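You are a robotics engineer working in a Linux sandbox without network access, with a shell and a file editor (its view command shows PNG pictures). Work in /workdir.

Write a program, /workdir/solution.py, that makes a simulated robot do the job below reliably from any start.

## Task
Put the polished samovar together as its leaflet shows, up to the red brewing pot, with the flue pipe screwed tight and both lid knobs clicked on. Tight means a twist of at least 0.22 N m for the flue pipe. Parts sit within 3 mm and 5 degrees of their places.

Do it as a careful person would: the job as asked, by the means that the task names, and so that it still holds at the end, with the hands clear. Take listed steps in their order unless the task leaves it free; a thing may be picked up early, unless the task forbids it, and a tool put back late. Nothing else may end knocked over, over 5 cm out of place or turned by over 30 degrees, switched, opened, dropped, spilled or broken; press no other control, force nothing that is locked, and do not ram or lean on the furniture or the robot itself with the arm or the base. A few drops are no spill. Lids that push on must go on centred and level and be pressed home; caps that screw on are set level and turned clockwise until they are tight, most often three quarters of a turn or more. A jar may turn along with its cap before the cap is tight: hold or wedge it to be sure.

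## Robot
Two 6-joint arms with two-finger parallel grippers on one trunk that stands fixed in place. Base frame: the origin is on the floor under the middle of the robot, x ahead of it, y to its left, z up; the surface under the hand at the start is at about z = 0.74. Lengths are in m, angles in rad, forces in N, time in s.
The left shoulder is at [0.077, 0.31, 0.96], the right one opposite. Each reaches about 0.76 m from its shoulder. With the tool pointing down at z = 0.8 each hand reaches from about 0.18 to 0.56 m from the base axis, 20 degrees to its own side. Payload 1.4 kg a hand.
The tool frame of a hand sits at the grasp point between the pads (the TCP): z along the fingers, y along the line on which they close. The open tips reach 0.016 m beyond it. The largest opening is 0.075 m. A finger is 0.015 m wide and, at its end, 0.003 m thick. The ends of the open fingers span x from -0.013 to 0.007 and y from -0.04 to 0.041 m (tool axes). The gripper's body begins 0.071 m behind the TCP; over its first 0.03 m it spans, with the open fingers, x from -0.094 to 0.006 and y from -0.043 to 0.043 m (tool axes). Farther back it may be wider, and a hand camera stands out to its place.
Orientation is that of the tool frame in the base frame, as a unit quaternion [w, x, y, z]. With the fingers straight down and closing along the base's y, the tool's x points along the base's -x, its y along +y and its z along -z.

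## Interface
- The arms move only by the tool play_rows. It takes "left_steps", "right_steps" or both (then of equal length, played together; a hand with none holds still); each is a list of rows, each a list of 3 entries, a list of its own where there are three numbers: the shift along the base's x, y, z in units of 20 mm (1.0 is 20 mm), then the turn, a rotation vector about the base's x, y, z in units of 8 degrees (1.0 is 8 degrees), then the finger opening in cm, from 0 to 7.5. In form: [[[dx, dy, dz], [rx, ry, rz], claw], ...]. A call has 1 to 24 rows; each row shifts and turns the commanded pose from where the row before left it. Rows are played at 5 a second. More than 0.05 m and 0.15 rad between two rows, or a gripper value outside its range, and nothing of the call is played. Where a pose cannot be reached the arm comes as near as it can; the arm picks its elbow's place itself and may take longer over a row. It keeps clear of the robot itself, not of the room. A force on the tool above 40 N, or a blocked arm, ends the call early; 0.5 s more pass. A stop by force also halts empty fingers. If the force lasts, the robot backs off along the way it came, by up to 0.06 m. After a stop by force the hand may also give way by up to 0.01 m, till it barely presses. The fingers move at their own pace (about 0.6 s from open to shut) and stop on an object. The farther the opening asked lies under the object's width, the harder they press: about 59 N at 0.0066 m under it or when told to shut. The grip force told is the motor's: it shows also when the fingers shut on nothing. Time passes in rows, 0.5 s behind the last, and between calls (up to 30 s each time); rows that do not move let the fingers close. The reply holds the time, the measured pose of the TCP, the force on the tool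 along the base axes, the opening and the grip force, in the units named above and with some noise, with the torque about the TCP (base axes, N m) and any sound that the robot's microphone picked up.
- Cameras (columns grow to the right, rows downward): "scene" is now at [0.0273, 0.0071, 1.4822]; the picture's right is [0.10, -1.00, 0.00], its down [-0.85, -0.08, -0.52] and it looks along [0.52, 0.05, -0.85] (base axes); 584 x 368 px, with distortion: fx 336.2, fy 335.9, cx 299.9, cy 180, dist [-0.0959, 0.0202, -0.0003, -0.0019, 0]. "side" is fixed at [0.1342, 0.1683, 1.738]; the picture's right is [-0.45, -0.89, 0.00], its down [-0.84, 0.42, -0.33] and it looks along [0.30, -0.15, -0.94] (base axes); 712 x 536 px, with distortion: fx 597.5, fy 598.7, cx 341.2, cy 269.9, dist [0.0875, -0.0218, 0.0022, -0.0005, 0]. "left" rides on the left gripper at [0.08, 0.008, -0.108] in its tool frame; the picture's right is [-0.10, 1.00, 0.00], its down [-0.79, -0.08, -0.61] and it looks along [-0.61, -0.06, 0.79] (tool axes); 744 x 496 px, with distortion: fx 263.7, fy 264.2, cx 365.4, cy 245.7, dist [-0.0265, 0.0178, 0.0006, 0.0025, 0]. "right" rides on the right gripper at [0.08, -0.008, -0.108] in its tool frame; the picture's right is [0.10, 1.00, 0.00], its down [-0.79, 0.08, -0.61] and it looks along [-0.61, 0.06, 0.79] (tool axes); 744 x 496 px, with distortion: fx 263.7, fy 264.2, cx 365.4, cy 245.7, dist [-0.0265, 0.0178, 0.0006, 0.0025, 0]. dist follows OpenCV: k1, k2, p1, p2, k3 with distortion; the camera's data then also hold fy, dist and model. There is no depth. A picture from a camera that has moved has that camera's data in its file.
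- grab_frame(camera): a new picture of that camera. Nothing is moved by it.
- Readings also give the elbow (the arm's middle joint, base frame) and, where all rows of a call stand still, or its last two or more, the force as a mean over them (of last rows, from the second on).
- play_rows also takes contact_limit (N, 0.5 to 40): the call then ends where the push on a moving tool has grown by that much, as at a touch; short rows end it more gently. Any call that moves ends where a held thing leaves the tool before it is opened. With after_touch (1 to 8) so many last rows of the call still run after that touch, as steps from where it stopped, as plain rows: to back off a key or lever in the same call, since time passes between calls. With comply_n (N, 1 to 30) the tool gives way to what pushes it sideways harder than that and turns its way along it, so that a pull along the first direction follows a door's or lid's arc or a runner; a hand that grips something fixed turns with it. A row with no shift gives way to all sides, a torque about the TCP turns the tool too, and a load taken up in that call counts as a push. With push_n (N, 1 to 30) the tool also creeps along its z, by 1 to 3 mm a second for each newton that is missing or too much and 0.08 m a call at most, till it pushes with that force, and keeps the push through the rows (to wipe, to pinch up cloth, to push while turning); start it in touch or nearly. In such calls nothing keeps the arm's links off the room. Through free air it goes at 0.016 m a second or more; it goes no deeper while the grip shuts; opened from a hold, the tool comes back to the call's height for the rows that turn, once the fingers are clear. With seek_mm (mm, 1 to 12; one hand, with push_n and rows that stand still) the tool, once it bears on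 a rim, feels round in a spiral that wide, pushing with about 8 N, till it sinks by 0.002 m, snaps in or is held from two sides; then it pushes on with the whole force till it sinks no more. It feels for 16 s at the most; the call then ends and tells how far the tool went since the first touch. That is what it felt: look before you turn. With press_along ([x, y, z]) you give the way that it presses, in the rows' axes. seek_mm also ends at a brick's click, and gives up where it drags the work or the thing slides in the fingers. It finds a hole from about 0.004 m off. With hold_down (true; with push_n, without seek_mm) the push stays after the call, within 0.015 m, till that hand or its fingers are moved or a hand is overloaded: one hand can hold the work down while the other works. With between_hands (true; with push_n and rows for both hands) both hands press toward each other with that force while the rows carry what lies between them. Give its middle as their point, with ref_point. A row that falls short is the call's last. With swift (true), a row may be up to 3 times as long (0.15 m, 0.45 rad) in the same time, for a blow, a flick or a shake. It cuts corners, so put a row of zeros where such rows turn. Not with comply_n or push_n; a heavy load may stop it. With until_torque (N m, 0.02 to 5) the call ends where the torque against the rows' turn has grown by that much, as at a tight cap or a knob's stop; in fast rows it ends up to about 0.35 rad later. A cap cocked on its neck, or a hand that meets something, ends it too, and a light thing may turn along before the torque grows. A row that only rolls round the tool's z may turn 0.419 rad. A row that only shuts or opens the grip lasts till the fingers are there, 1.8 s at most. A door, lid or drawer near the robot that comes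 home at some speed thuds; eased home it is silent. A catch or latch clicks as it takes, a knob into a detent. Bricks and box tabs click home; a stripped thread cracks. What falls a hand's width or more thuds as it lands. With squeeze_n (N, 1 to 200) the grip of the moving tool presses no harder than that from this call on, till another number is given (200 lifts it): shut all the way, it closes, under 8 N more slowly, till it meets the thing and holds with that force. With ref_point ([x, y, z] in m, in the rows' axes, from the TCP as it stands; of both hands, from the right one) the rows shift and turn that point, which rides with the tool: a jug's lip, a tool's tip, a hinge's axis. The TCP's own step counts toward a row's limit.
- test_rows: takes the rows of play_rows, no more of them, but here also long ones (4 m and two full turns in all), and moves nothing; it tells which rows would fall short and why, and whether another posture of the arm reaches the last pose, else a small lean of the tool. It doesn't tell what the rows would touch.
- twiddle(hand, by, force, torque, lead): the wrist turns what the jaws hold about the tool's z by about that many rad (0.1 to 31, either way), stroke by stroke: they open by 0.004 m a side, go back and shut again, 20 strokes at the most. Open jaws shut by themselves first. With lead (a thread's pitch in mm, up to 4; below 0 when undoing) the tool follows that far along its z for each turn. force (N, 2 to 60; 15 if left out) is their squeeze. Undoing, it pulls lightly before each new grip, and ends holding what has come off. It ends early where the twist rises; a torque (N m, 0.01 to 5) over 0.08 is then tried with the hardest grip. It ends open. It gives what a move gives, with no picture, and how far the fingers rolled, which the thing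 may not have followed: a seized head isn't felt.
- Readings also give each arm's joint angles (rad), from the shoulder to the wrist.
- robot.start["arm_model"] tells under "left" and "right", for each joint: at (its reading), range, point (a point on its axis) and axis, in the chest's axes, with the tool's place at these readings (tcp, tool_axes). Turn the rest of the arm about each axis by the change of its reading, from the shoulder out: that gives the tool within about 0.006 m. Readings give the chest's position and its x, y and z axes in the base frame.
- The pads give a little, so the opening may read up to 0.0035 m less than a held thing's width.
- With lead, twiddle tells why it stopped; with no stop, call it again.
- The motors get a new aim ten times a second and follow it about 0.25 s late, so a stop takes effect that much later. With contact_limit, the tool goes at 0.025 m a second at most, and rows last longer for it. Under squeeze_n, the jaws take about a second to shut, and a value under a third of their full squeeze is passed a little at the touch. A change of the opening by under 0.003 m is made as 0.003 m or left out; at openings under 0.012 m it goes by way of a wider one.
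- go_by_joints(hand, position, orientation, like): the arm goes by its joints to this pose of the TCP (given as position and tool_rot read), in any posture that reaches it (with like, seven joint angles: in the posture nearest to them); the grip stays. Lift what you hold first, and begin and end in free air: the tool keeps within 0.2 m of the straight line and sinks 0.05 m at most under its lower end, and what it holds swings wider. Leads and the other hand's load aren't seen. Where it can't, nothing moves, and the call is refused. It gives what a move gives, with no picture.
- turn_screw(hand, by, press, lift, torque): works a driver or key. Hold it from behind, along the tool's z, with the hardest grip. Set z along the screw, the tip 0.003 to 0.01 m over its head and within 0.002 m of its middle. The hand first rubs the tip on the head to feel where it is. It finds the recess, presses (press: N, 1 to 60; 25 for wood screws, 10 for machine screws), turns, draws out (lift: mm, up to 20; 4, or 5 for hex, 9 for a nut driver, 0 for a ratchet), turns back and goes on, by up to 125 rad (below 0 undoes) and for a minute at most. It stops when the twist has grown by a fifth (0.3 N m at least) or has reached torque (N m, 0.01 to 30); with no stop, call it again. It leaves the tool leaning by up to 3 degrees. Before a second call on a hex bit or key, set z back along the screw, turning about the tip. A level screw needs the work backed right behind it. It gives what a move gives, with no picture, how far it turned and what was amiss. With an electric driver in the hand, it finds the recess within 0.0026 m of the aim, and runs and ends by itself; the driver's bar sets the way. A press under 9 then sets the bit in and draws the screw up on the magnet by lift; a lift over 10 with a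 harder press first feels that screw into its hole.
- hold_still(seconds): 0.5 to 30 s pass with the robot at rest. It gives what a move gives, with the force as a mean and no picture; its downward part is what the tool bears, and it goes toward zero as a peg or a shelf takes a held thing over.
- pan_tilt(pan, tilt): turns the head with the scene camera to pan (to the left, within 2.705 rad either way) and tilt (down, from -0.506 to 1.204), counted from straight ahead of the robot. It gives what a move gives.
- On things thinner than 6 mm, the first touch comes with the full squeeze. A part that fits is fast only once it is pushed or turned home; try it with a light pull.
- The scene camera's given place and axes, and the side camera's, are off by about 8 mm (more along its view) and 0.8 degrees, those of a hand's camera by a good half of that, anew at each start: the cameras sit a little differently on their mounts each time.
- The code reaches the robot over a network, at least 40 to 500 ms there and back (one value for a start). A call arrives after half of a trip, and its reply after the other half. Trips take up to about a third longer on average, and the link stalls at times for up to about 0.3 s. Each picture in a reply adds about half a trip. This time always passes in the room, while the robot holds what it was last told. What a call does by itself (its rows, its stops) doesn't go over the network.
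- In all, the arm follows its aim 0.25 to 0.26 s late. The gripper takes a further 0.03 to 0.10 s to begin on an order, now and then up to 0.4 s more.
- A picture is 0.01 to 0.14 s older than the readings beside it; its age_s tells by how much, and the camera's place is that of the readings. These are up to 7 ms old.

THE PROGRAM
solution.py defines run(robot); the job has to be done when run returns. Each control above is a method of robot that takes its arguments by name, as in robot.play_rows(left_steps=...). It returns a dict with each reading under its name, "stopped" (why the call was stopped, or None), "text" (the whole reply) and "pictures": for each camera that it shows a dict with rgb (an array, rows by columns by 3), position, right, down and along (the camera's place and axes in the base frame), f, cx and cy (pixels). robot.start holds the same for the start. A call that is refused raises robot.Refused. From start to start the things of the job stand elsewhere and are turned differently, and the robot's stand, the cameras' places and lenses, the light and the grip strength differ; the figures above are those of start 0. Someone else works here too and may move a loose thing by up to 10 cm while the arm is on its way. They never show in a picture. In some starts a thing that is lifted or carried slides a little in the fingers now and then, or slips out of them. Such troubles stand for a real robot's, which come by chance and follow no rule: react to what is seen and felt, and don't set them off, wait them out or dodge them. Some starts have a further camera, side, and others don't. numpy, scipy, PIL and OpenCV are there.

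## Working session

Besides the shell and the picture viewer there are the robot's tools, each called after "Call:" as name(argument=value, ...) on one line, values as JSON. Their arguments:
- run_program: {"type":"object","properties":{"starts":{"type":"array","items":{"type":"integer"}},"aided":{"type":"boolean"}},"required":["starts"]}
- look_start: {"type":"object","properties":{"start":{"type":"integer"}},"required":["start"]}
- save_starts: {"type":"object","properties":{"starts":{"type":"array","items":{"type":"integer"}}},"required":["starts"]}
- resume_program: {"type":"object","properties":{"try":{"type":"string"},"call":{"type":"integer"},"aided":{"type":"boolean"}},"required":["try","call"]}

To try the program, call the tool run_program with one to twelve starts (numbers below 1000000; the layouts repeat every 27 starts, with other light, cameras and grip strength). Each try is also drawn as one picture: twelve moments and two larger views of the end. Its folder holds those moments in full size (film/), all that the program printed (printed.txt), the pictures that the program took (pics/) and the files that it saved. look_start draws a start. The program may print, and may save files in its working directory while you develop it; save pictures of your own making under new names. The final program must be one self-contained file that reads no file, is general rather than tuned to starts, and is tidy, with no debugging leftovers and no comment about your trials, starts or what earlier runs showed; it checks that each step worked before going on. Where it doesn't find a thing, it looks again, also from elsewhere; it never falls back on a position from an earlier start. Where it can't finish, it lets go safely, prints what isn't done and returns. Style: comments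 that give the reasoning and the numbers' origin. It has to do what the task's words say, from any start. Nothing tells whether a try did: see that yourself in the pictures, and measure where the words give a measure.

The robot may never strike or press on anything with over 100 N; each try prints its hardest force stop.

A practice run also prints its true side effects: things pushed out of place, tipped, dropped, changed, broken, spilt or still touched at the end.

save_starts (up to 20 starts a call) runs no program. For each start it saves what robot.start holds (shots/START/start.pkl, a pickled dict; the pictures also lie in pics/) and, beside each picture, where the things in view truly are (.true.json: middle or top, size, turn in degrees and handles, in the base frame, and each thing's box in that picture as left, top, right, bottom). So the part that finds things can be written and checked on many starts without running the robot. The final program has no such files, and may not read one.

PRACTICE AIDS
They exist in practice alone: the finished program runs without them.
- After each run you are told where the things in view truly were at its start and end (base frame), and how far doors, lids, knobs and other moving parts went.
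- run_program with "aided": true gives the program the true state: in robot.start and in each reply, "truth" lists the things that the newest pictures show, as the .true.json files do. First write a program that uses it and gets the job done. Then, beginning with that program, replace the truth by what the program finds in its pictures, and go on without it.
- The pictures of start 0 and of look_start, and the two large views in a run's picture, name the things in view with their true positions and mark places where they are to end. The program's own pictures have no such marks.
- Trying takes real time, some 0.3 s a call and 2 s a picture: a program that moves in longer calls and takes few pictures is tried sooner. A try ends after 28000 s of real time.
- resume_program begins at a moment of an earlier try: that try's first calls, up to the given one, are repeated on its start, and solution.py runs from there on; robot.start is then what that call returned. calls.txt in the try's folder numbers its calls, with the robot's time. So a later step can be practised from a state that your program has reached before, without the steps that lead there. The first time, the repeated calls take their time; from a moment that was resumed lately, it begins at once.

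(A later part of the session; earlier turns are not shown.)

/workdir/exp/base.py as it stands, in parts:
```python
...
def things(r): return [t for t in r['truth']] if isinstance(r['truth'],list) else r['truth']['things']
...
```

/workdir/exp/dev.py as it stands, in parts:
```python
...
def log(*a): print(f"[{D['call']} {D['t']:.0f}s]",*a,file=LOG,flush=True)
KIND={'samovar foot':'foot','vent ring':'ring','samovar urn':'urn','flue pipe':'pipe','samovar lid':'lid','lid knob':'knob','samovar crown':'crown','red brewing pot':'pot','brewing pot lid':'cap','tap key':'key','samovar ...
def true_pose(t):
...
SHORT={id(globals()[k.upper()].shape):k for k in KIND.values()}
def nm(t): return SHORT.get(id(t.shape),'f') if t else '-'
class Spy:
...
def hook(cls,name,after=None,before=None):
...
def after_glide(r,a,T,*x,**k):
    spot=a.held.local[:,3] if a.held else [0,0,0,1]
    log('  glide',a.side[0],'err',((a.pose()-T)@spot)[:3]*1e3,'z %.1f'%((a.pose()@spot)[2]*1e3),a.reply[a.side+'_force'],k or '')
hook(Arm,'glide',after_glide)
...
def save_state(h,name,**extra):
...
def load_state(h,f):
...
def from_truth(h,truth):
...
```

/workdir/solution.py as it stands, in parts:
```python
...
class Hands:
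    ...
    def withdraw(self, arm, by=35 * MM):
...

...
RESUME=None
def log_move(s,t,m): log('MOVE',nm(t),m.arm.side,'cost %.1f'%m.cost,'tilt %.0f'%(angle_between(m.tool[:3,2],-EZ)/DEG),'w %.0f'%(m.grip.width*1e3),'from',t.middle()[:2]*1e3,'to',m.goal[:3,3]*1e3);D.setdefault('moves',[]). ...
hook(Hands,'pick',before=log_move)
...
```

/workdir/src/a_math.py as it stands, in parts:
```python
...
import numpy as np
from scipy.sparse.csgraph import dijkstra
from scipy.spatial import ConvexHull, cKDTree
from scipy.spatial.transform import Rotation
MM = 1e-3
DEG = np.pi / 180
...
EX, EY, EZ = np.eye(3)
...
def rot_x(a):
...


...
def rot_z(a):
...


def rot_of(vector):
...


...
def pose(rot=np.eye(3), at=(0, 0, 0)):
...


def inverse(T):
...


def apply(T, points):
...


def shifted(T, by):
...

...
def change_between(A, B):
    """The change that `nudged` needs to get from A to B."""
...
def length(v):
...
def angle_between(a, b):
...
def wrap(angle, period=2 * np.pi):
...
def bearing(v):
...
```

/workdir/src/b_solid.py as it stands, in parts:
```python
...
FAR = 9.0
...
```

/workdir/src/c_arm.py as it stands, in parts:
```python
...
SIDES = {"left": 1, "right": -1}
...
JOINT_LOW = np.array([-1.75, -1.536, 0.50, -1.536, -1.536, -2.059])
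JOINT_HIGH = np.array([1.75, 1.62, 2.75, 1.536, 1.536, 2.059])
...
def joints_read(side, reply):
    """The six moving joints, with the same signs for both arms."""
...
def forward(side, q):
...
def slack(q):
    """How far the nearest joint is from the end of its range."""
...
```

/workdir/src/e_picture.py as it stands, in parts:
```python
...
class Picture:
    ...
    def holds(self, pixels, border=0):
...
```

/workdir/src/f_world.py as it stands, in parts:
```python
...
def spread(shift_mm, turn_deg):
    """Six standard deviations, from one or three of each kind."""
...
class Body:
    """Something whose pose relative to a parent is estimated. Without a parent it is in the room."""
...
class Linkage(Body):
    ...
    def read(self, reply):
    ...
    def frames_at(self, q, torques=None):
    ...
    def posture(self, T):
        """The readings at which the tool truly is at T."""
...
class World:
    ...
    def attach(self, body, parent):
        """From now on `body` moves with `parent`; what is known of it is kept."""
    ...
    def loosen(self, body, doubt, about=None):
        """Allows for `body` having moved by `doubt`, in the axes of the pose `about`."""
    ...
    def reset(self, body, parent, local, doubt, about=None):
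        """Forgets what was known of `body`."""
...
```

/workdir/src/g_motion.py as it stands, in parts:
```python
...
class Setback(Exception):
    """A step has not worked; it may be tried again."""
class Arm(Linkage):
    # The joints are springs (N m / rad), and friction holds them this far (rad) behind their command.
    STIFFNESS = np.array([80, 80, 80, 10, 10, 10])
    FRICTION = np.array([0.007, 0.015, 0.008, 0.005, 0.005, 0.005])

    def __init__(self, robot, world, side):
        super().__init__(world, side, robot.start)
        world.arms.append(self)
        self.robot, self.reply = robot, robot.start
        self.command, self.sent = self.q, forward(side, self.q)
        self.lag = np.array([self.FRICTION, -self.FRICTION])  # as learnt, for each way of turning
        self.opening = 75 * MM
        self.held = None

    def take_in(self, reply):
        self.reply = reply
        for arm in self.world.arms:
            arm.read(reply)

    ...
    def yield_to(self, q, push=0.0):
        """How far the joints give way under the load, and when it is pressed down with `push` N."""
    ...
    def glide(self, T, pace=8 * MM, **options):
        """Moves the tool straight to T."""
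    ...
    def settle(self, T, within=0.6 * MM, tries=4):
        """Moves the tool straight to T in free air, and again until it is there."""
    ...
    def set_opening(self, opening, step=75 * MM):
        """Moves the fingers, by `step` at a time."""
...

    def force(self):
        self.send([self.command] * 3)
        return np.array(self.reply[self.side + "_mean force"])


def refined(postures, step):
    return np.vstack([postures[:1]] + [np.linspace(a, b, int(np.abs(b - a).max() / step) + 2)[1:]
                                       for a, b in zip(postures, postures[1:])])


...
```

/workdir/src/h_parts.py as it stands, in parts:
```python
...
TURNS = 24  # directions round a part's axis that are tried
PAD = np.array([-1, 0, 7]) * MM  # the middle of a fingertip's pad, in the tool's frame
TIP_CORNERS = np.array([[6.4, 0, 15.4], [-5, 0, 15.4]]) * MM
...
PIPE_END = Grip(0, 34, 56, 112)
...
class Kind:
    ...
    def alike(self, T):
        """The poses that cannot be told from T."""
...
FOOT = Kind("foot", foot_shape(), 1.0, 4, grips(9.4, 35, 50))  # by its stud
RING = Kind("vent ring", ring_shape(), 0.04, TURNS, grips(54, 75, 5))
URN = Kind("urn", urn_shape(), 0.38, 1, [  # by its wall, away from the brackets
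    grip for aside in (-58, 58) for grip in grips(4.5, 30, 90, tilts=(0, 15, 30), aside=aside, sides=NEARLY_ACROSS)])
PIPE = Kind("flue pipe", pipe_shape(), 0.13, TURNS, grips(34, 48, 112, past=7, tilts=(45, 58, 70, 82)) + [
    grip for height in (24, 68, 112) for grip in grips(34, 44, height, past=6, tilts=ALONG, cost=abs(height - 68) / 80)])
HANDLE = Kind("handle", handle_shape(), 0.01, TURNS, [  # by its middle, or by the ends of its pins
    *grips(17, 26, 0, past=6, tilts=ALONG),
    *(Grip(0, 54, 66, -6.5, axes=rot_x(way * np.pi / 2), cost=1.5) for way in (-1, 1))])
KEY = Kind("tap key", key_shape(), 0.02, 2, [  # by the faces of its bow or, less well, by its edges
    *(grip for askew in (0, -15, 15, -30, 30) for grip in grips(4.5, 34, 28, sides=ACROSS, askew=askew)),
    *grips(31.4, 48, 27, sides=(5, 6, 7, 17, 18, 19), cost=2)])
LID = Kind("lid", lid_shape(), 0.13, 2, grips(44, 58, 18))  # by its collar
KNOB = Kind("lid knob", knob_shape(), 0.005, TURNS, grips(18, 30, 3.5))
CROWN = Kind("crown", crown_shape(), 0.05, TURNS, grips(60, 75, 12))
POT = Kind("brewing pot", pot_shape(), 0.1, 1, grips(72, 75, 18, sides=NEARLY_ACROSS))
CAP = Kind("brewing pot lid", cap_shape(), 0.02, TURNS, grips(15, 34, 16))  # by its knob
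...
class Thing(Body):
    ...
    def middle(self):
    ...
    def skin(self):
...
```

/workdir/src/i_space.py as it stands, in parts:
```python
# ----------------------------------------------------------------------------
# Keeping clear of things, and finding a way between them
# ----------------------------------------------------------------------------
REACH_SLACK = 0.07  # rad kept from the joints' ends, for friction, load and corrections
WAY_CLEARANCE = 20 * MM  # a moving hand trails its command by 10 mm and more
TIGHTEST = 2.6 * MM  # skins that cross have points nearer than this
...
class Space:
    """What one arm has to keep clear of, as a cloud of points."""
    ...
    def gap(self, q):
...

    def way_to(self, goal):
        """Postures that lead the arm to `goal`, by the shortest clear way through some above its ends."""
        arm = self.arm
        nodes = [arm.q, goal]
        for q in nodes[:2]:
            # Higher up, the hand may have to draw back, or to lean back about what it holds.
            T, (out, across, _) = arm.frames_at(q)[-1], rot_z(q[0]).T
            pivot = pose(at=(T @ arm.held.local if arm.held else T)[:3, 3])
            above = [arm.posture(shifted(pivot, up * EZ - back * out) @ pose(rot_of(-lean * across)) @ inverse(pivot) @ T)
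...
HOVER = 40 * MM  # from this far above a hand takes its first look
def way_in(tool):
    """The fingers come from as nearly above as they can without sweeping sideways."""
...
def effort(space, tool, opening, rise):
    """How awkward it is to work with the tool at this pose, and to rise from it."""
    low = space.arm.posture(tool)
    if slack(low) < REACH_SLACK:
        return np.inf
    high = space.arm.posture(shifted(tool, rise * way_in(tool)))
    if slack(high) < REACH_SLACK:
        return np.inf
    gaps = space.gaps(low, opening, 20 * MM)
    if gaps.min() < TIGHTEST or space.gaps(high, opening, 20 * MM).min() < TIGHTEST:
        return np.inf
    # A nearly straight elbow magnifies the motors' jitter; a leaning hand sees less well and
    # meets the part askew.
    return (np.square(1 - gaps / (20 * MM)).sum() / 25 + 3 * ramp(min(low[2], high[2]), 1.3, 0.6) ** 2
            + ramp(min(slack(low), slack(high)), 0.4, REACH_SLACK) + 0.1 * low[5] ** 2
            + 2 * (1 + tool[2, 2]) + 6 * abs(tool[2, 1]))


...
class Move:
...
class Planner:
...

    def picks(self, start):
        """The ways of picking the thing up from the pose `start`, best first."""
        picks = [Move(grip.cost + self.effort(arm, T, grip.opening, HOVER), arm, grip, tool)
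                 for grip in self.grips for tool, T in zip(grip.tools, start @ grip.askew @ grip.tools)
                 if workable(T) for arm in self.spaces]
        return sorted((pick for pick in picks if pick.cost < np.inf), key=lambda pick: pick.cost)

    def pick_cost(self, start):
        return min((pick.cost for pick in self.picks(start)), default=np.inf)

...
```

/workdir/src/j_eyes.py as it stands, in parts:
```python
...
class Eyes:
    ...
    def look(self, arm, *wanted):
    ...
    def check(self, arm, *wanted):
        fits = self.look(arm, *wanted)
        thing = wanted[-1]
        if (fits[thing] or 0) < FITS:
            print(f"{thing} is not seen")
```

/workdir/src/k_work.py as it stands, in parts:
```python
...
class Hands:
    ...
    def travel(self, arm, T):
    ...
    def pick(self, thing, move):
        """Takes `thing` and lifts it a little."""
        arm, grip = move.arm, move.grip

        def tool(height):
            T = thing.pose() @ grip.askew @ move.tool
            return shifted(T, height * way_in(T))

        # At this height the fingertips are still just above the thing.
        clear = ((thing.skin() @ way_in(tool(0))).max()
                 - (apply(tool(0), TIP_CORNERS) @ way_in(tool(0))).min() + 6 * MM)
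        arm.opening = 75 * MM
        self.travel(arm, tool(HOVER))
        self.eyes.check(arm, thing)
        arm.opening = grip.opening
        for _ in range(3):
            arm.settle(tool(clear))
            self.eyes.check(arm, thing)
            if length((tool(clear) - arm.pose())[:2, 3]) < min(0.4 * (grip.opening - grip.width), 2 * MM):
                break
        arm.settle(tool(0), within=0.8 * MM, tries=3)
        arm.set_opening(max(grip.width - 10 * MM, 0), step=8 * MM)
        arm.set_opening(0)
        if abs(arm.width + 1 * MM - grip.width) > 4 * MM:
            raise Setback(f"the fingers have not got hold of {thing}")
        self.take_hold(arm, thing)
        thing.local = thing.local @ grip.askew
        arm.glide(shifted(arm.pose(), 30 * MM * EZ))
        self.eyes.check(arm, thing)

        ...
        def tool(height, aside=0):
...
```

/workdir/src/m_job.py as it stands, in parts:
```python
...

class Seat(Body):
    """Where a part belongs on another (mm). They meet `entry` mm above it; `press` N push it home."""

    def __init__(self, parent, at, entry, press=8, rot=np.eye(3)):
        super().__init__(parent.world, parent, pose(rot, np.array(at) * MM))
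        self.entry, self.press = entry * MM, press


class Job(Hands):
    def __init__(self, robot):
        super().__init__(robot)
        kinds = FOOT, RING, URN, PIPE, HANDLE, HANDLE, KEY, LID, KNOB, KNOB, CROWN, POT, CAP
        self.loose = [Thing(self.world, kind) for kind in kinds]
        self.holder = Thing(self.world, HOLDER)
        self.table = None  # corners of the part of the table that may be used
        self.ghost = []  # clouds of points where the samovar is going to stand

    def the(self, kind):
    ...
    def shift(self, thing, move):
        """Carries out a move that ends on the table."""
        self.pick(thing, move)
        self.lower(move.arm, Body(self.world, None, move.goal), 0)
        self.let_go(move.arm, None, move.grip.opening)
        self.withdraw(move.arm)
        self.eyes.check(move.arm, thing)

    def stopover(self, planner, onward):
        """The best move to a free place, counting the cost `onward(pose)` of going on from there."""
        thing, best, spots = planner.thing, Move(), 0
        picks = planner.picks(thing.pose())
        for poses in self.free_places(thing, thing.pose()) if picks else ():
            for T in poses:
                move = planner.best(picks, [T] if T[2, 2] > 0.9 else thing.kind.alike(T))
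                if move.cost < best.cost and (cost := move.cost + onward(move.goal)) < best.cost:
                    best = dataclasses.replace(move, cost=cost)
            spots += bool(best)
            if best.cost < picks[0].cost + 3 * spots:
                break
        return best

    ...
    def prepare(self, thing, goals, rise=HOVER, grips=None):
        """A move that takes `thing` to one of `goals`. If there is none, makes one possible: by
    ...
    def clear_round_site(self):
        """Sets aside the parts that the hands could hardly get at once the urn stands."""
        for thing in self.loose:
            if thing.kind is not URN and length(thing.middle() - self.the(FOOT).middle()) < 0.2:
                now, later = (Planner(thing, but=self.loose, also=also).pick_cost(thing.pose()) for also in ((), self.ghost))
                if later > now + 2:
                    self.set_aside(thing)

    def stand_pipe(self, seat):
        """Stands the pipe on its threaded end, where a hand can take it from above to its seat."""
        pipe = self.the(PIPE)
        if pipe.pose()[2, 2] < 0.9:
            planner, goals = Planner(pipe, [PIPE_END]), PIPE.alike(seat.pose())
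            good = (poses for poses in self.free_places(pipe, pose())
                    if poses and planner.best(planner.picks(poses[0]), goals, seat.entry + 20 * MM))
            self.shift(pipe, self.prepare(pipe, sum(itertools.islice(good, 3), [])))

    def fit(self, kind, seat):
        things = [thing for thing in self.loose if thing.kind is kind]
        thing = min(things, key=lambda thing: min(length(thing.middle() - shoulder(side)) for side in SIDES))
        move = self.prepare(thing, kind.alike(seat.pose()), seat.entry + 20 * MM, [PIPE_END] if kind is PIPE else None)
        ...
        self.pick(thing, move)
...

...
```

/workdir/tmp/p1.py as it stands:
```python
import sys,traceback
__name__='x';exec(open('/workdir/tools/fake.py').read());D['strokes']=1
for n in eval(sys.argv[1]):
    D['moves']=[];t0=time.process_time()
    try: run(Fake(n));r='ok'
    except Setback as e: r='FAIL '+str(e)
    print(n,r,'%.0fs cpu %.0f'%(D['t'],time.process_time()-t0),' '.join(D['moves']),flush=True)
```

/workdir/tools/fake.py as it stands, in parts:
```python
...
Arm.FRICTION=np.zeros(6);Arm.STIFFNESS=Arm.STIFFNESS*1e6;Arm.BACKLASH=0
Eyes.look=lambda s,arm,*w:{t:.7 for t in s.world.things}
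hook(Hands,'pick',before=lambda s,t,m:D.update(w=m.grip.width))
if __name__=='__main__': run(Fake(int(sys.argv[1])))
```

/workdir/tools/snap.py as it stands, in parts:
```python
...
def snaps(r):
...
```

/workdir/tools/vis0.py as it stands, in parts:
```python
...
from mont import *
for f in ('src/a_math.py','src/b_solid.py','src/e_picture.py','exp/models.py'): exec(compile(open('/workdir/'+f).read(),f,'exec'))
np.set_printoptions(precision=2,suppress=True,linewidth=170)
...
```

```bash
cd /workdir && export OMP_NUM_THREADS=1 OPENBLAS_NUM_THREADS=1 && python - <<'E'
s=open('src/i_space.py').read()
a=s.index('    def way_to(self, goal):');b=s.index('# ----------------------------------------------------------------------------\n# Choosing the hand')
s=s[:a]+'''    def detours(self, ends):
        """Postures to try on the way: first some above its two ends, then ever wilder mixes of those."""
        arm, known = self.arm, list(ends)
        # Higher up, the hand may have to draw back, or to lean back about what it holds.
        for up, (back, lean), q in itertools.product((0.04, 0.1, 0.18), ((0, 0), (0.07, 0), (0.03, 0.45)), ends):
            T, (out, across, _) = arm.frames_at(q)[-1], rot_z(q[0]).T
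            pivot = pose(at=(T @ arm.held.local if arm.held else T)[:3, 3])
            above = arm.posture(shifted(pivot, up * EZ - back * out) @ pose(rot_of(-lean * across)) @ inverse(pivot) @ T)
            if slack(above) > REACH_SLACK:
                known.append(above)
                yield above
        dice = np.random.default_rng(0)
        for wildness in np.linspace(0.1, 0.5, 400):
            one, other = dice.choice(known, 2)
            yield np.clip(dice.normal(one + (other - one) * dice.random(6).round(), wildness),
                          JOINT_LOW + REACH_SLACK, JOINT_HIGH - REACH_SLACK)

    def way_to(self, goal):
        """Postures that lead the arm to `goal`. A tree of clear legs grows from each end till they meet."""
        ends = [self.arm.q, goal]
        # The ends lie near things, so less room is asked for there.
        at_ends = np.array([min(gap, 0.6 * gap) - 1.5 * MM for gap in map(self.gap, ends)])

        def toward(start, end):
            """The last clear posture on the straight way from `start` to `end`."""
            whole, done, last = sweep(end - start), 0, start
            while done < whole:
                q = start + (end - start) * done / whole
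                need = min(clearance, *(at_ends + 0.08 * sweep(ends - q)))
                if (spare := self.gap(q) - need) < 0:
                    return last
                done, last = done + spare + max(need, 6 * MM), q
            return end

        def nearest(tree, q):
            return min(tree, key=lambda way: sweep(way[-1] - q))

        for clearance in (WAY_CLEARANCE, WAY_CLEARANCE / 3):
            trees = [[end] for end in ends[:1]], [[end] for end in ends[1:]]
            for aim, k in itertools.product([goal, *self.detours(ends)], (0, 1)):
                branch = nearest(trees[k], aim)
                if sweep((q := toward(branch[-1], aim)) - branch[-1]) < 10 * MM and q is not goal:
                    continue
                trees[k].append(branch := branch + [q])
                other = nearest(trees[1 - k], q)
                if toward(q, other[-1]) is other[-1]:
                    rest, way = (branch + other[::-1])[::1 - 2 * k], []
                    while len(rest) > 1:  # leaves out the corners that can be cut
                        rest = rest[next(i for i in range(len(rest) - 1, 0, -1)
                                         if i == 1 or toward(rest[0], rest[i]) is rest[i]):]
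                        way.append(rest[0])
                    return way
        raise Setback(f"the {self.arm.side} arm finds no clear way")


def sweep(change):
    """About how far (m) the farthest point of an arm moves when its joints change by so much."""
    return length(change * [0.55, 0.55, 0.4, 0.3, 0.22, 0.16])


'''+s[b:]
s=s.replace('''    if gaps.min() < TIGHTEST or space.gaps(high, opening, 20 * MM).min() < TIGHTEST:
        return np.inf
''','''    for q in (high, (low + high) / 2):
        if gaps.min() > TIGHTEST:
            gaps = np.minimum(gaps, space.gaps(q, opening, 20 * MM))
    if gaps.min() <= TIGHTEST:
        return np.inf
''')
open('src/i_space.py','w').write(s)
s=open('src/k_work.py').read()
s=s.replace('''        arm.opening = 75 * MM
        self.travel(arm, tool(HOVER))
        self.eyes.check(arm, thing)
        arm.opening = grip.opening
''','''        arm.opening = grip.opening
        self.travel(arm, tool(HOVER))
        self.eyes.check(arm, thing)
''')
open('src/k_work.py','w').write(s)
s=open('src/a_math.py').read().replace("from scipy.sparse.csgraph import dijkstra\n","");open('src/a_math.py','w').write(s)
E
cat > tools/dry.sh <<'E'
cd /workdir; export OMP_NUM_THREADS=1 OPENBLAS_NUM_THREADS=1
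python tmp/p1.py "range(0,27,2)" > tmp/o1.txt 2>&1 & python tmp/p1.py "range(1,27,2)" > tmp/o2.txt 2>&1; wait; sort -n tmp/o1.txt tmp/o2.txt | cut -c1-260
E
python tools/mk.py exp/dev.py exp/e3.py; bash tools/dry.sh
```

```text
0 ok 697s cpu 9 crown:l0 foot:l0 ring:l1 urn:l0 pipe:l4 pipe:l2 pipe:l1 handle:r4 handle:r5 key:r3 lid:r1 knob:l1 knob:l1 crown:l0 pot:r1 cap:r1
1 ok 654s cpu 8 pipe:l1 foot:l0 ring:l1 urn:l0 pipe:l4 pipe:l1 handle:r4 handle:r4 key:r3 lid:r1 knob:r1 knob:l1 crown:r1 pot:r2 cap:r1
2 ok 767s cpu 10 crown:r0 foot:l0 ring:l1 urn:l0 pipe:l3 pipe:l2 pipe:l1 handle:r4 handle:r6 key:l4 key:l2 lid:r1 knob:l1 knob:l2 crown:r1 pot:l0 cap:r1
3 FAIL no hand can get at the handle 325s cpu 6 key:r0 foot:l0 ring:l1 urn:l0 pipe:l3 pipe:l2 pipe:l1 handle:l5
4 ok 702s cpu 8 ring:l1 foot:l0 ring:l1 urn:l1 pipe:l7 pipe:l1 handle:r4 handle:r4 key:r6 lid:r1 knob:l1 knob:r2 crown:r1 pot:r1 cap:r1
5 ok 760s cpu 10 crown:l0 foot:l0 ring:l1 urn:l1 urn:l0 pipe:l4 pipe:l1 handle:r4 handle:r4 key:l4 lid:r1 knob:r2 knob:r2 crown:l0 pot:r1 cap:r1
6 ok 720s cpu 8 lid:l0 knob:l1 foot:l0 ring:l1 urn:l2 pipe:l1 pipe:l1 handle:r5 handle:r5 key:r3 lid:l1 knob:l1 knob:l1 crown:r2 pot:r1 cap:r3
7 ok 745s cpu 10 knob:l1 crown:l0 foot:l0 ring:l3 urn:l0 pipe:l7 pipe:l1 handle:r4 handle:r5 key:l2 lid:r2 knob:l1 knob:r2 crown:l1 pot:l1 cap:l1
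8 ok 626s cpu 7 foot:l0 ring:l1 urn:l0 pipe:l2 pipe:l1 handle:r4 handle:r4 key:r3 lid:r1 knob:l1 knob:l1 crown:l0 pot:r1 cap:r1
9 ok 701s cpu 9 ring:l1 foot:l0 ring:l1 urn:l1 pipe:l5 pipe:l1 pipe:l1 handle:r4 handle:r5 key:r5 lid:r1 knob:r1 knob:l1 crown:r1 pot:r1 cap:r1
10 ok 820s cpu 11 knob:l1 crown:l0 foot:l1 ring:l1 urn:l0 pipe:l5 pipe:l1 key:r1 handle:r5 handle:r9 handle:l6 key:l4 lid:r1 knob:l1 knob:l1 crown:l1 pot:r1 cap:l1
11 ok 824s cpu 11 knob:l2 cap:l0 foot:l0 ring:l1 urn:l1 urn:l0 pipe:l4 pipe:l2 pipe:l1 handle:r4 handle:r7 key:l5 key:l2 lid:r1 knob:l1 knob:l1 crown:l0 pot:r1 cap:l1
12 ok 753s cpu 9 crown:r0 foot:l0 ring:l1 urn:l1 pipe:l4 pipe:l1 handle:r4 handle:r4 key:r4 key:l2 lid:r1 knob:l2 knob:l1 crown:r0 pot:r1 cap:r1
13 ok 720s cpu 10 knob:l1 foot:l0 ring:l1 urn:l0 pipe:l4 pipe:l2 pipe:l1 handle:r4 handle:r4 key:r4 lid:r1 knob:l1 knob:l1 crown:r0 pot:r1 cap:r1
14 ok 799s cpu 10 knob:l1 foot:l0 ring:l1 urn:l0 pipe:l4 pipe:l1 handle:r4 handle:r4 key:r5 key:l2 lid:r2 knob:l1 knob:l3 knob:l1 crown:r2 pot:l0 cap:l1
15 ok 712s cpu 7 lid:l0 foot:l0 ring:l1 urn:l1 pipe:l3 pipe:l1 handle:r5 handle:l6 key:l3 lid:l1 knob:l1 knob:l2 crown:r0 pot:l2 cap:r1
16 ok 734s cpu 8 crown:l0 foot:l0 ring:l1 urn:l0 urn:l0 pipe:l3 pipe:l1 handle:r4 handle:r4 key:r3 lid:r2 knob:l1 knob:l1 crown:l0 pot:r1 cap:r1
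17 ok 778s cpu 10 lid:l0 crown:l0 foot:l0 ring:l1 urn:l0 pipe:l3 pipe:l2 pipe:l1 handle:r4 handle:r4 key:l5 lid:l1 knob:l1 knob:l1 crown:l0 pot:r1 cap:r1
18 FAIL no hand can get at the lid knob 553s cpu 11 pipe:l0 lid:l0 foot:l0 ring:l1 crown:r0 urn:l2 pipe:l3 pipe:l1 handle:r4 handle:r4 key:l3 key:l2 lid:l1
19 ok 709s cpu 9 ring:l1 knob:l1 foot:l0 ring:l1 urn:l0 pipe:l3 pipe:l1 handle:r4 handle:r4 key:r4 lid:r1 knob:l1 knob:l3 crown:r2 pot:r2 cap:r1
20 ok 707s cpu 8 crown:r0 foot:l0 ring:l1 urn:l0 pipe:l1 pipe:l1 handle:r6 handle:r5 key:l3 lid:r3 knob:l1 knob:l1 crown:l0 pot:r1 cap:r1
21 ok 724s cpu 9 ring:l1 knob:l1 foot:l1 ring:l1 urn:l0 pipe:l5 pipe:l1 handle:r4 handle:r4 key:r7 lid:r1 knob:r1 knob:l1 crown:r0 pot:r1 cap:r1
22 ok 735s cpu 10 knob:r1 cap:r0 foot:l0 ring:l1 urn:l0 pipe:l4 pipe:l1 handle:r4 handle:r4 key:r3 lid:r2 knob:l1 knob:r1 crown:l0 pot:r1 cap:r1
23 FAIL no hand can get at the brewing pot lid 685s cpu 9 crown:r0 foot:l0 ring:l1 urn:l1 pipe:l4 pipe:l2 pipe:l1 handle:r4 handle:r4 key:r3 lid:r2 knob:l1 knob:l1 crown:l0 pot:l1
24 ok 693s cpu 8 crown:l0 foot:l0 ring:l1 urn:l0 pipe:l2 pipe:l1 handle:r4 handle:r4 key:r3 lid:l2 knob:l1 knob:l2 crown:l0 pot:r2 cap:r1
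25 ok 767s cpu 10 crown:r0 foot:l0 ring:l1 urn:l0 pipe:l2 pipe:l1 handle:r4 handle:r6 key:l5 key:l2 lid:r2 knob:l2 knob:l1 crown:l0 pot:r1 cap:l1
26 ok 873s cpu 11 ring:r1 cap:l0 foot:r0 ring:r1 urn:l1 urn:l0 pipe:l2 pipe:l1 handle:r4 handle:r4 key:l6 key:l2 lid:r1 knob:l2 knob:r2 crown:l1 pot:r1 cap:l1
```

```bash
cd /workdir && cat > src/k_work.py <<'E'
# ----------------------------------------------------------------------------
# Picking and placing
# ----------------------------------------------------------------------------

PARKED = np.array([1.3, -0.1, 1.75, 1.2, 0, 0])  # out to the side, clear of the table and of the head's view


class Hands:
    def __init__(self, robot):
        self.robot, self.world = robot, World()
        self.arms = [Arm(robot, self.world, side) for side in SIDES]
        self.eyes = Eyes(robot, self.world)

    def park(self, arm):
        parked = PARKED * [SIDES[arm.side], 1, 1, 1, 1, 1]
        if np.abs(arm.q - parked).max() > 0.15:
            arm.follow(Space(arm).way_to(parked), 35 * MM)

    def travel(self, arm, T):
        for other in self.arms:
            if other is not arm:
                self.park(other)
        goal = arm.posture(T)
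        if slack(goal) < 0:
            raise Setback("the hand cannot reach there")
        arm.follow(Space(arm).way_to(goal), 25 * MM if arm.held else 35 * MM)

    def pick(self, thing, move):
        """Takes `thing`, unless it is in the hand already, and lifts it clear."""
        arm, grip = move.arm, move.grip
        if arm.held is thing:
            return

        def tool(height):
            T = thing.pose() @ grip.askew @ move.tool
            return shifted(T, height * way_in(T))

        # At this height the fingertips are still just above the thing.
        clear = ((thing.skin() @ way_in(tool(0))).max()
                 - (apply(tool(0), TIP_CORNERS) @ way_in(tool(0))).min() + 6 * MM)
        arm.opening = grip.opening
        self.travel(arm, tool(HOVER))
        self.eyes.check(arm, thing)
        for _ in range(3):
            arm.settle(tool(clear), within=1.2 * MM, tries=3)
            self.eyes.check(arm, thing)
            if length((tool(clear) - arm.pose())[:2, 3]) < 2 * MM:
                break
        arm.settle(tool(0), within=1 * MM, tries=3)
        arm.set_opening(max(grip.width - 10 * MM, 0), step=8 * MM)
        arm.opening = 0
        if abs(arm.width + 1 * MM - grip.width) > 3 * MM:
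            arm.set_opening(grip.opening)
            raise Setback(f"the fingers have not got hold of {thing}")
        self.take_hold(arm, thing, grip)
        thing.local = thing.local @ grip.askew
        self.rise(arm)
        self.eyes.check(arm, thing)

    def take_hold(self, arm, thing, grip):
        self.world.attach(thing, arm)
        self.world.loosen(thing, spread((0.4, 1.5, 0.4), (2.5, 1, 2.5)), arm.pose() @ pose(at=PAD))
        arm.held, arm.grip, arm.load = thing, grip, thing.kind.kg

    def let_go(self, arm, parent):
        thing = arm.held
        self.world.attach(thing, parent)
        self.world.loosen(thing, spread(1, 2))
        arm.held, arm.load = None, 0.0
        arm.follow([arm.q], 5 * MM)  # without the load the arm would spring up
        arm.opening = arm.width
        arm.set_opening(arm.grip.opening, step=15 * MM)

    def rise(self, arm, by=HOVER):
        """Lifts the hand, as far as it has room."""
        for share in (1, 0.7, 0.4):
            T = shifted(arm.pose(), share * by * way_in(arm.pose()))
            if slack(arm.posture(T)) > 0.02:
                return arm.glide(T)

    def lower(self, arm, goal, onto=(), entry=0.0, proud=0.0):
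        """Brings the held thing down to the pose `goal()`, on the things `onto` or on the table. It meets
        them `entry` m above that pose, and comes to rest `proud` m above it."""
        thing = arm.held

        def tool(height, aside=0):
            return shifted(goal(), height * EZ + aside) @ inverse(thing.local)

        def miss():
            return (thing.pose() - goal())[:3, 3]

        self.travel(arm, tool(entry + 20 * MM))
        self.eyes.check(arm, *onto, thing)
        for attempt in range(7):
            aside = min(attempt, 1) * 1.3 * MM * rot_z(2.4 * attempt) @ EX
            for _ in range(4):
                arm.settle(tool(entry + 5 * MM, aside), within=0.6 * MM if onto else 3 * MM)
                self.eyes.check(arm, *onto, thing)
                if length((miss() - aside)[:2]) < 0.8 * MM or not onto:
                    break
            # The arm is soft, so a step that is blocked presses with a few newtons only.
            height, last = miss()[2], FAR
            while height > proud + 0.8 * MM and last - height > 1.5 * MM:
                arm.glide(tool(max(height - 7 * MM, proud - 1.5 * MM), aside), pace=3 * MM)
                height, last = miss()[2], height
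            arm.bear_down(3)
            if miss()[2] > proud + 2 * MM:
                self.eyes.check(arm, *onto, thing)
            if miss()[2] < proud + 2.5 * MM:
                return
        raise Setback(f"{thing} does not go in")

    def click_on(self, arm):
        """Presses a knob ever harder till it snaps. Push fits take up to 25 N."""
        for push in range(8, 37, 4):
            if "snap" in arm.heard:
                break
            arm.bear_down(push)
        arm.bear_down(2)

    def screw_tight(self, arm, goal, onto):
        """Turns the pipe clockwise, stroke by stroke, till its twist is well over the 0.22 N m asked for."""
        pipe, twists = arm.held, []

        def rolled(T, angle):
            axis = pose(at=goal()[:3, 3])
            return axis @ pose(rot_z(angle)) @ inverse(axis) @ T

        for _ in range(12):
            T, twist = arm.pose(), 0
            while slack(arm.posture(T := rolled(T, -0.12 if twist > 0.12 else -0.3))) > REACH_SLACK:
                # Pushing down starts the thread, and keeps the foot from turning on the table.
                T[2, 3] = arm.pose()[2, 3]
                arm.glide(T, push=12 if twist > 0.12 else 7)
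                twists.append(arm.reply[arm.side + "_moment"][2])
                twist = twists[-1] - np.median(twists)  # less the wrist's own friction
                if twist > 0.38:
                    return arm.bear_down(2)
            self.let_go(arm, onto[0])
            back = [arm.pose()]
            while slack(arm.posture(T := rolled(back[-1], 0.15))) > REACH_SLACK:
                back.append(T)
            arm.follow([arm.posture(T) for T in back], 10 * MM)
            self.eyes.check(arm, *onto, pipe)
            turn = bearing(back[-1][:, 0]) - bearing(arm.grip.tools[0][:, 0])
            arm.settle(pose(rot_z(turn), np.r_[goal()[:2, 3], pipe.pose()[2, 3]]) @ arm.grip.tools[0], within=1 * MM)
            arm.set_opening(0)
            self.take_hold(arm, pipe, arm.grip)
        raise Setback("the flue pipe does not get tight")


E
python - <<'E'
s=open('src/g_motion.py').read()
s=s.replace("        self.held = None\n","        self.held = self.grip = None\n        self.heard = \"\"\n")
s=s.replace("        self.reply = reply\n        for arm","        self.reply = reply\n        self.heard += str(reply.get(\"heard\") or \"\")\n        for arm")
a=s.index("    def force(self):");b=s.index("def refined")
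s=s[:a]+'''    def bear_down(self, push):
        """Rests the held thing where it is, and presses on it with `push` N."""
        self.follow([self.q], 5 * MM, push=9.81 * self.load + push)


'''+s[b:]
s=s.replace("STIFFNESS = np.array([80, 80, 80, 10, 10, 10])","STIFFNESS = np.array([80, 80, 80, 10, 10, 10])")
open('src/g_motion.py','w').write(s)

s=open('src/i_space.py').read()
s=s.replace('''    def picks(self, start):
        """The ways of picking the thing up from the pose `start`, best first."""
''','''    def picks(self, start=None):
        """The ways of picking the thing up from the pose `start`, or from where it is, best first."""
        if start is None:
            start, arm = self.thing.pose(), self.thing.parent
            if arm in self.spaces:
                return [Move(0, arm, arm.grip, inverse(self.thing.local))]
''')
s=s.replace("def pick_cost(self, start):","def pick_cost(self, start=None):")
open('src/i_space.py','w').write(s)

s=open('src/m_job.py').read()
s=s.replace(".picks(thing.pose())",".picks()").replace(".pick_cost(thing.pose())",".pick_cost()")
a=s.index('class Seat(Body)');b=s.index('class Job(')
s=s[:a]+'''class Seat:
    """Where a part belongs (mm), in the frame of the part `on` that centres it. They meet `entry` mm above
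    that, and the part stands `proud` till it is fastened."""

    def __init__(self, kind, on, at, entry, proud=0, rot=np.eye(3)):
        self.kind, self.on, self.rot = kind, on, rot
        self.at, self.entry, self.proud = np.array(at) * MM, entry * MM, proud * MM


SEATS = [  # in the leaflet's order
    Seat(RING, FOOT, (0, 0, 30), 10),
    Seat(URN, FOOT, (0, 0, 47), 18),
    Seat(PIPE, FOOT, (0, 0, 58), 14, proud=8),
    Seat(HANDLE, URN, (81, 0, 89.8), 11, rot=rot_x(np.pi / 2)),
    Seat(HANDLE, URN, (-81, 0, 89.8), 11, rot=rot_x(np.pi / 2)),
    Seat(KEY, URN, (0, -86, 27.2), 19),
    Seat(LID, PIPE, (0, 0, 95), 32),
    Seat(KNOB, LID, (44, 0, 13), 8.5, proud=1.5),
    Seat(KNOB, LID, (-44, 0, 13), 8.5, proud=1.5),
    Seat(CROWN, PIPE, (0, 0, 121), 15),
    Seat(POT, CROWN, (0, 0, 22), 7),
    Seat(CAP, POT, (0, 0, 51), 7),
]


'''+s[b:]
s=s.replace("self.lower(move.arm, Body(self.world, None, move.goal), 0)","self.lower(move.arm, lambda: move.goal)").replace("self.let_go(move.arm, None, move.grip.opening)\n        self.withdraw(move.arm)","self.let_go(move.arm, None)\n        self.rise(move.arm)")
s=s.replace("PIPE.alike(seat.pose())","PIPE.alike(self.pose_of(seat))")
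s=s[:s.index('    def fit(self, kind, seat)')]+'''    def pose_of(self, seat):
        """The urn is turned to suit the foot's four pads, and every later part to suit the urn."""
        yaw = bearing(self.the(URN).pose()[:, 0])
        if seat.kind in (RING, URN):
            yaw = bearing(self.site[:, 0])
            yaw += wrap(bearing(self.the(FOOT).pose()[:, 0]) - yaw, np.pi / 2)
        return pose(rot_z(yaw) @ seat.rot, apply(self.the(seat.on).pose(), seat.at))

    def sits(self, thing, seat):
        """Whether it is well within the 3 mm and 5 degrees asked for."""
        off = min((change_between(T, thing.pose()) for T in thing.kind.alike(self.pose_of(seat))), key=length)
        turn = off[3:5] if thing.kind.fold == TURNS else off[3:]
        return length(off[:3]) < 2.6 * MM and length(turn) < 3.5 * DEG

    def fit(self, seat):
        kind, under = seat.kind, self.the(seat.on)
        if kind is URN:
            self.clear_round_site()
        if kind is PIPE:
            self.stand_pipe(seat)
        thing = min((thing for thing in self.loose if thing.kind is kind),
                    key=lambda thing: (thing.parent is None, length(thing.middle() - self.pose_of(seat)[:3, 3])))
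        move = self.prepare(thing, kind.alike(self.pose_of(seat)), seat.entry + 20 * MM, [PIPE_END] if kind is PIPE else None)
        arm, turn = move.arm, inverse(self.pose_of(seat)) @ move.goal
        turn = min(kind.alike(pose()), key=lambda T: np.abs(T - turn).sum())

        def goal():
            return self.pose_of(seat) @ turn

        self.pick(thing, move)
        arm.heard = ""
        self.lower(arm, goal, [under], seat.entry, seat.proud)
        if kind is PIPE:
            self.screw_tight(arm, goal, [under])
        if kind is KNOB:
            self.click_on(arm)
        self.let_go(arm, under)
        self.rise(arm)
        self.eyes.check(arm, under, thing)
        if not self.sits(thing, seat):
            raise Setback(f"{thing} does not sit right")
        self.loose.remove(thing)

    def recover(self):
        """Gets the hands clear after a setback, and finds what has been lost."""
        for arm in self.arms:
            if arm.held and arm.width < arm.grip.width / 2:
                thing = arm.held
                self.let_go(arm, None)
                thing.found = False
            if arm.pose()[2, 3] < 1.0:
                self.rise(arm)
        if not all(thing.found for thing in self.loose):
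            for arm in self.arms:
                self.park(arm)
            self.eyes.find()

    def persist(self, step, *arguments):
        for _ in range(5):
            try:
                return step(*arguments)
            except Setback as setback:
                print(f"trying again: {setback}")
                self.recover()
        raise Setback("too many setbacks")


'''
open('src/m_job.py','w').write(s)

s=open('src/j_eyes.py').read()
s=s.replace('''            print(f"{thing} is not seen")
''','''            if thing.parent is None:
                thing.found = False
                raise Setback(f"{thing} is not where it was")
''')
open('src/j_eyes.py','w').write(s)
E
cat > exp/e3.py <<'E'
RESUME=None
def log_move(s,t,m): log('MOVE',nm(t),m.arm.side,'cost %.1f'%m.cost,'tilt %.0f'%(angle_between(m.tool[:3,2],-EZ)/DEG),'w %.0f'%(m.grip.width*1e3),'from',t.middle()[:2]*1e3,'to',m.goal[:3,3]*1e3);D.setdefault('moves',[]).append(f'{nm(t)}:{m.arm.side[0]}{m.cost:.0f}')
hook(Hands,'pick',before=log_move)
hook(Arm,'bear_down',lambda r,a,p:log('  bear',p,'z %.1f'%(a.held.pose()[2,3]*1e3),a.reply[a.side+'_force']))
hook(Job,'sits',lambda r,h,t,seat:log('SITS',nm(t),r,min((change_between(T,t.pose()) for T in t.kind.alike(h.pose_of(seat))),key=length)/U))
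SERVO=open('servo.pkl','wb');_follow=Arm.follow
def follow(a,postures,pace,push=0.,learn=False):
    q0,c0,lag=a.q,a.command,a.lag.copy();_follow(a,postures,pace,push,learn)
    pickle.dump(dict(side=a.side,call=D['call'],q0=q0,c0=c0,way=np.array(postures),c=a.command,q=a.q,jq=joints_read(a.side,a.reply),give=a.yield_to(postures[-1],push),push=push,pace=pace,learn=learn,held=nm(a.held),tau=a.torques,lag=lag,F=a.reply[a.side+'_force']),SERVO);SERVO.flush()
Arm.follow=follow
_print=print
def print(*a): log('PRINT',*a)
def find(eyes):
    r=eyes.robot.grab_frame(camera='scene');w=eyes.world
    for t in w.things:
        if not t.found:
            c=[u for u in r['truth'] if KIND.get(u['name'])==nm(t) and not any(o.found and o.kind is t.kind and length(o.middle()-u['centre'])<.01 for o in w.things)]
            log('FIND',nm(t),t.middle()*1e3,c);T=true_pose(c[0]) if c else None
            if T is None: raise Setback('lost '+nm(t))
            w.reset(t,None,T,spread((2,2,.3),(.05,.05,2)),pose(at=T[:3,3]));t.found=True
Eyes.find=find
def run(robot):
    robot=Spy(robot);h=Job(robot);w=h.world;first=0
    if RESUME:
        x=load_state(h,RESUME);first=x['i'];h.table=x['table'];h.ghost=x['ghost'];h.site=x['site'];h.loose=[w.things[i] for i in x['loose']]
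    elif type(robot.r).__name__=='Fake': from_truth(h,robot.start['truth'])
    else:
        for a in h.arms: h.park(a)
        log('missing',from_truth(h,robot.grab_frame(camera='scene')['truth']))
        for a in h.arms:
            h.travel(a,forward(a.side,[-.5*SIDES[a.side],.1,1.6,1.2,0,0]));h.eyes.look(a);h.eyes.look(a)
    try:
        for i,seat in enumerate([None]+SEATS):
            if i<first: continue
            save_state(h,f'{i}{SHORT[id(seat.kind.shape)] if seat else "foot"}',i=i,table=h.table,ghost=h.ghost,site=getattr(h,'site',None),loose=[w.things.index(t) for t in h.loose])
            h.persist(h.fit,seat) if seat else h.persist(h.place_foot)
        for a in h.arms: h.park(a)
    except Setback as e:
        log('GAVE UP',e);_print('gave up',i,e)
        if type(robot.r).__name__=='Fake': raise
E
sed -i "s/a.reply\[a.side+'_force'\],k or '')/a.reply[a.side+'_force'],a.reply[a.side+'_moment'][2] if 'push' in k else 'L' if 'learn' in k else '')/" exp/dev.py
sed -i 's/^from=//; s/^if __name__/print=_print\nif __name__/' tools/fake.py
sed -i "s/^Eyes.look=/Hands.screw_tight=lambda *a:0;Job.sits=lambda *a:True\nEyes.look=/" tools/fake.py
python tools/mk.py exp/dev.py exp/e3.py;  OMP_NUM_THREADS=1 python tmp/p1.py "[0,1]"
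```

```text
0 ok 544s cpu 9 crown:l0 foot:l0 ring:l1 urn:l0 pipe:l4 pipe:l2 pipe:l1 handle:r4 handle:r4 key:r3 lid:r1 knob:l1 knob:l1 crown:l0 pot:l1 cap:r1
1 ok 521s cpu 8 pipe:l1 foot:l0 ring:l1 urn:l0 pipe:l4 pipe:l1 handle:r4 handle:r4 key:r3 lid:r1 knob:l1 knob:r1 crown:r2 pot:r2 cap:r1
```

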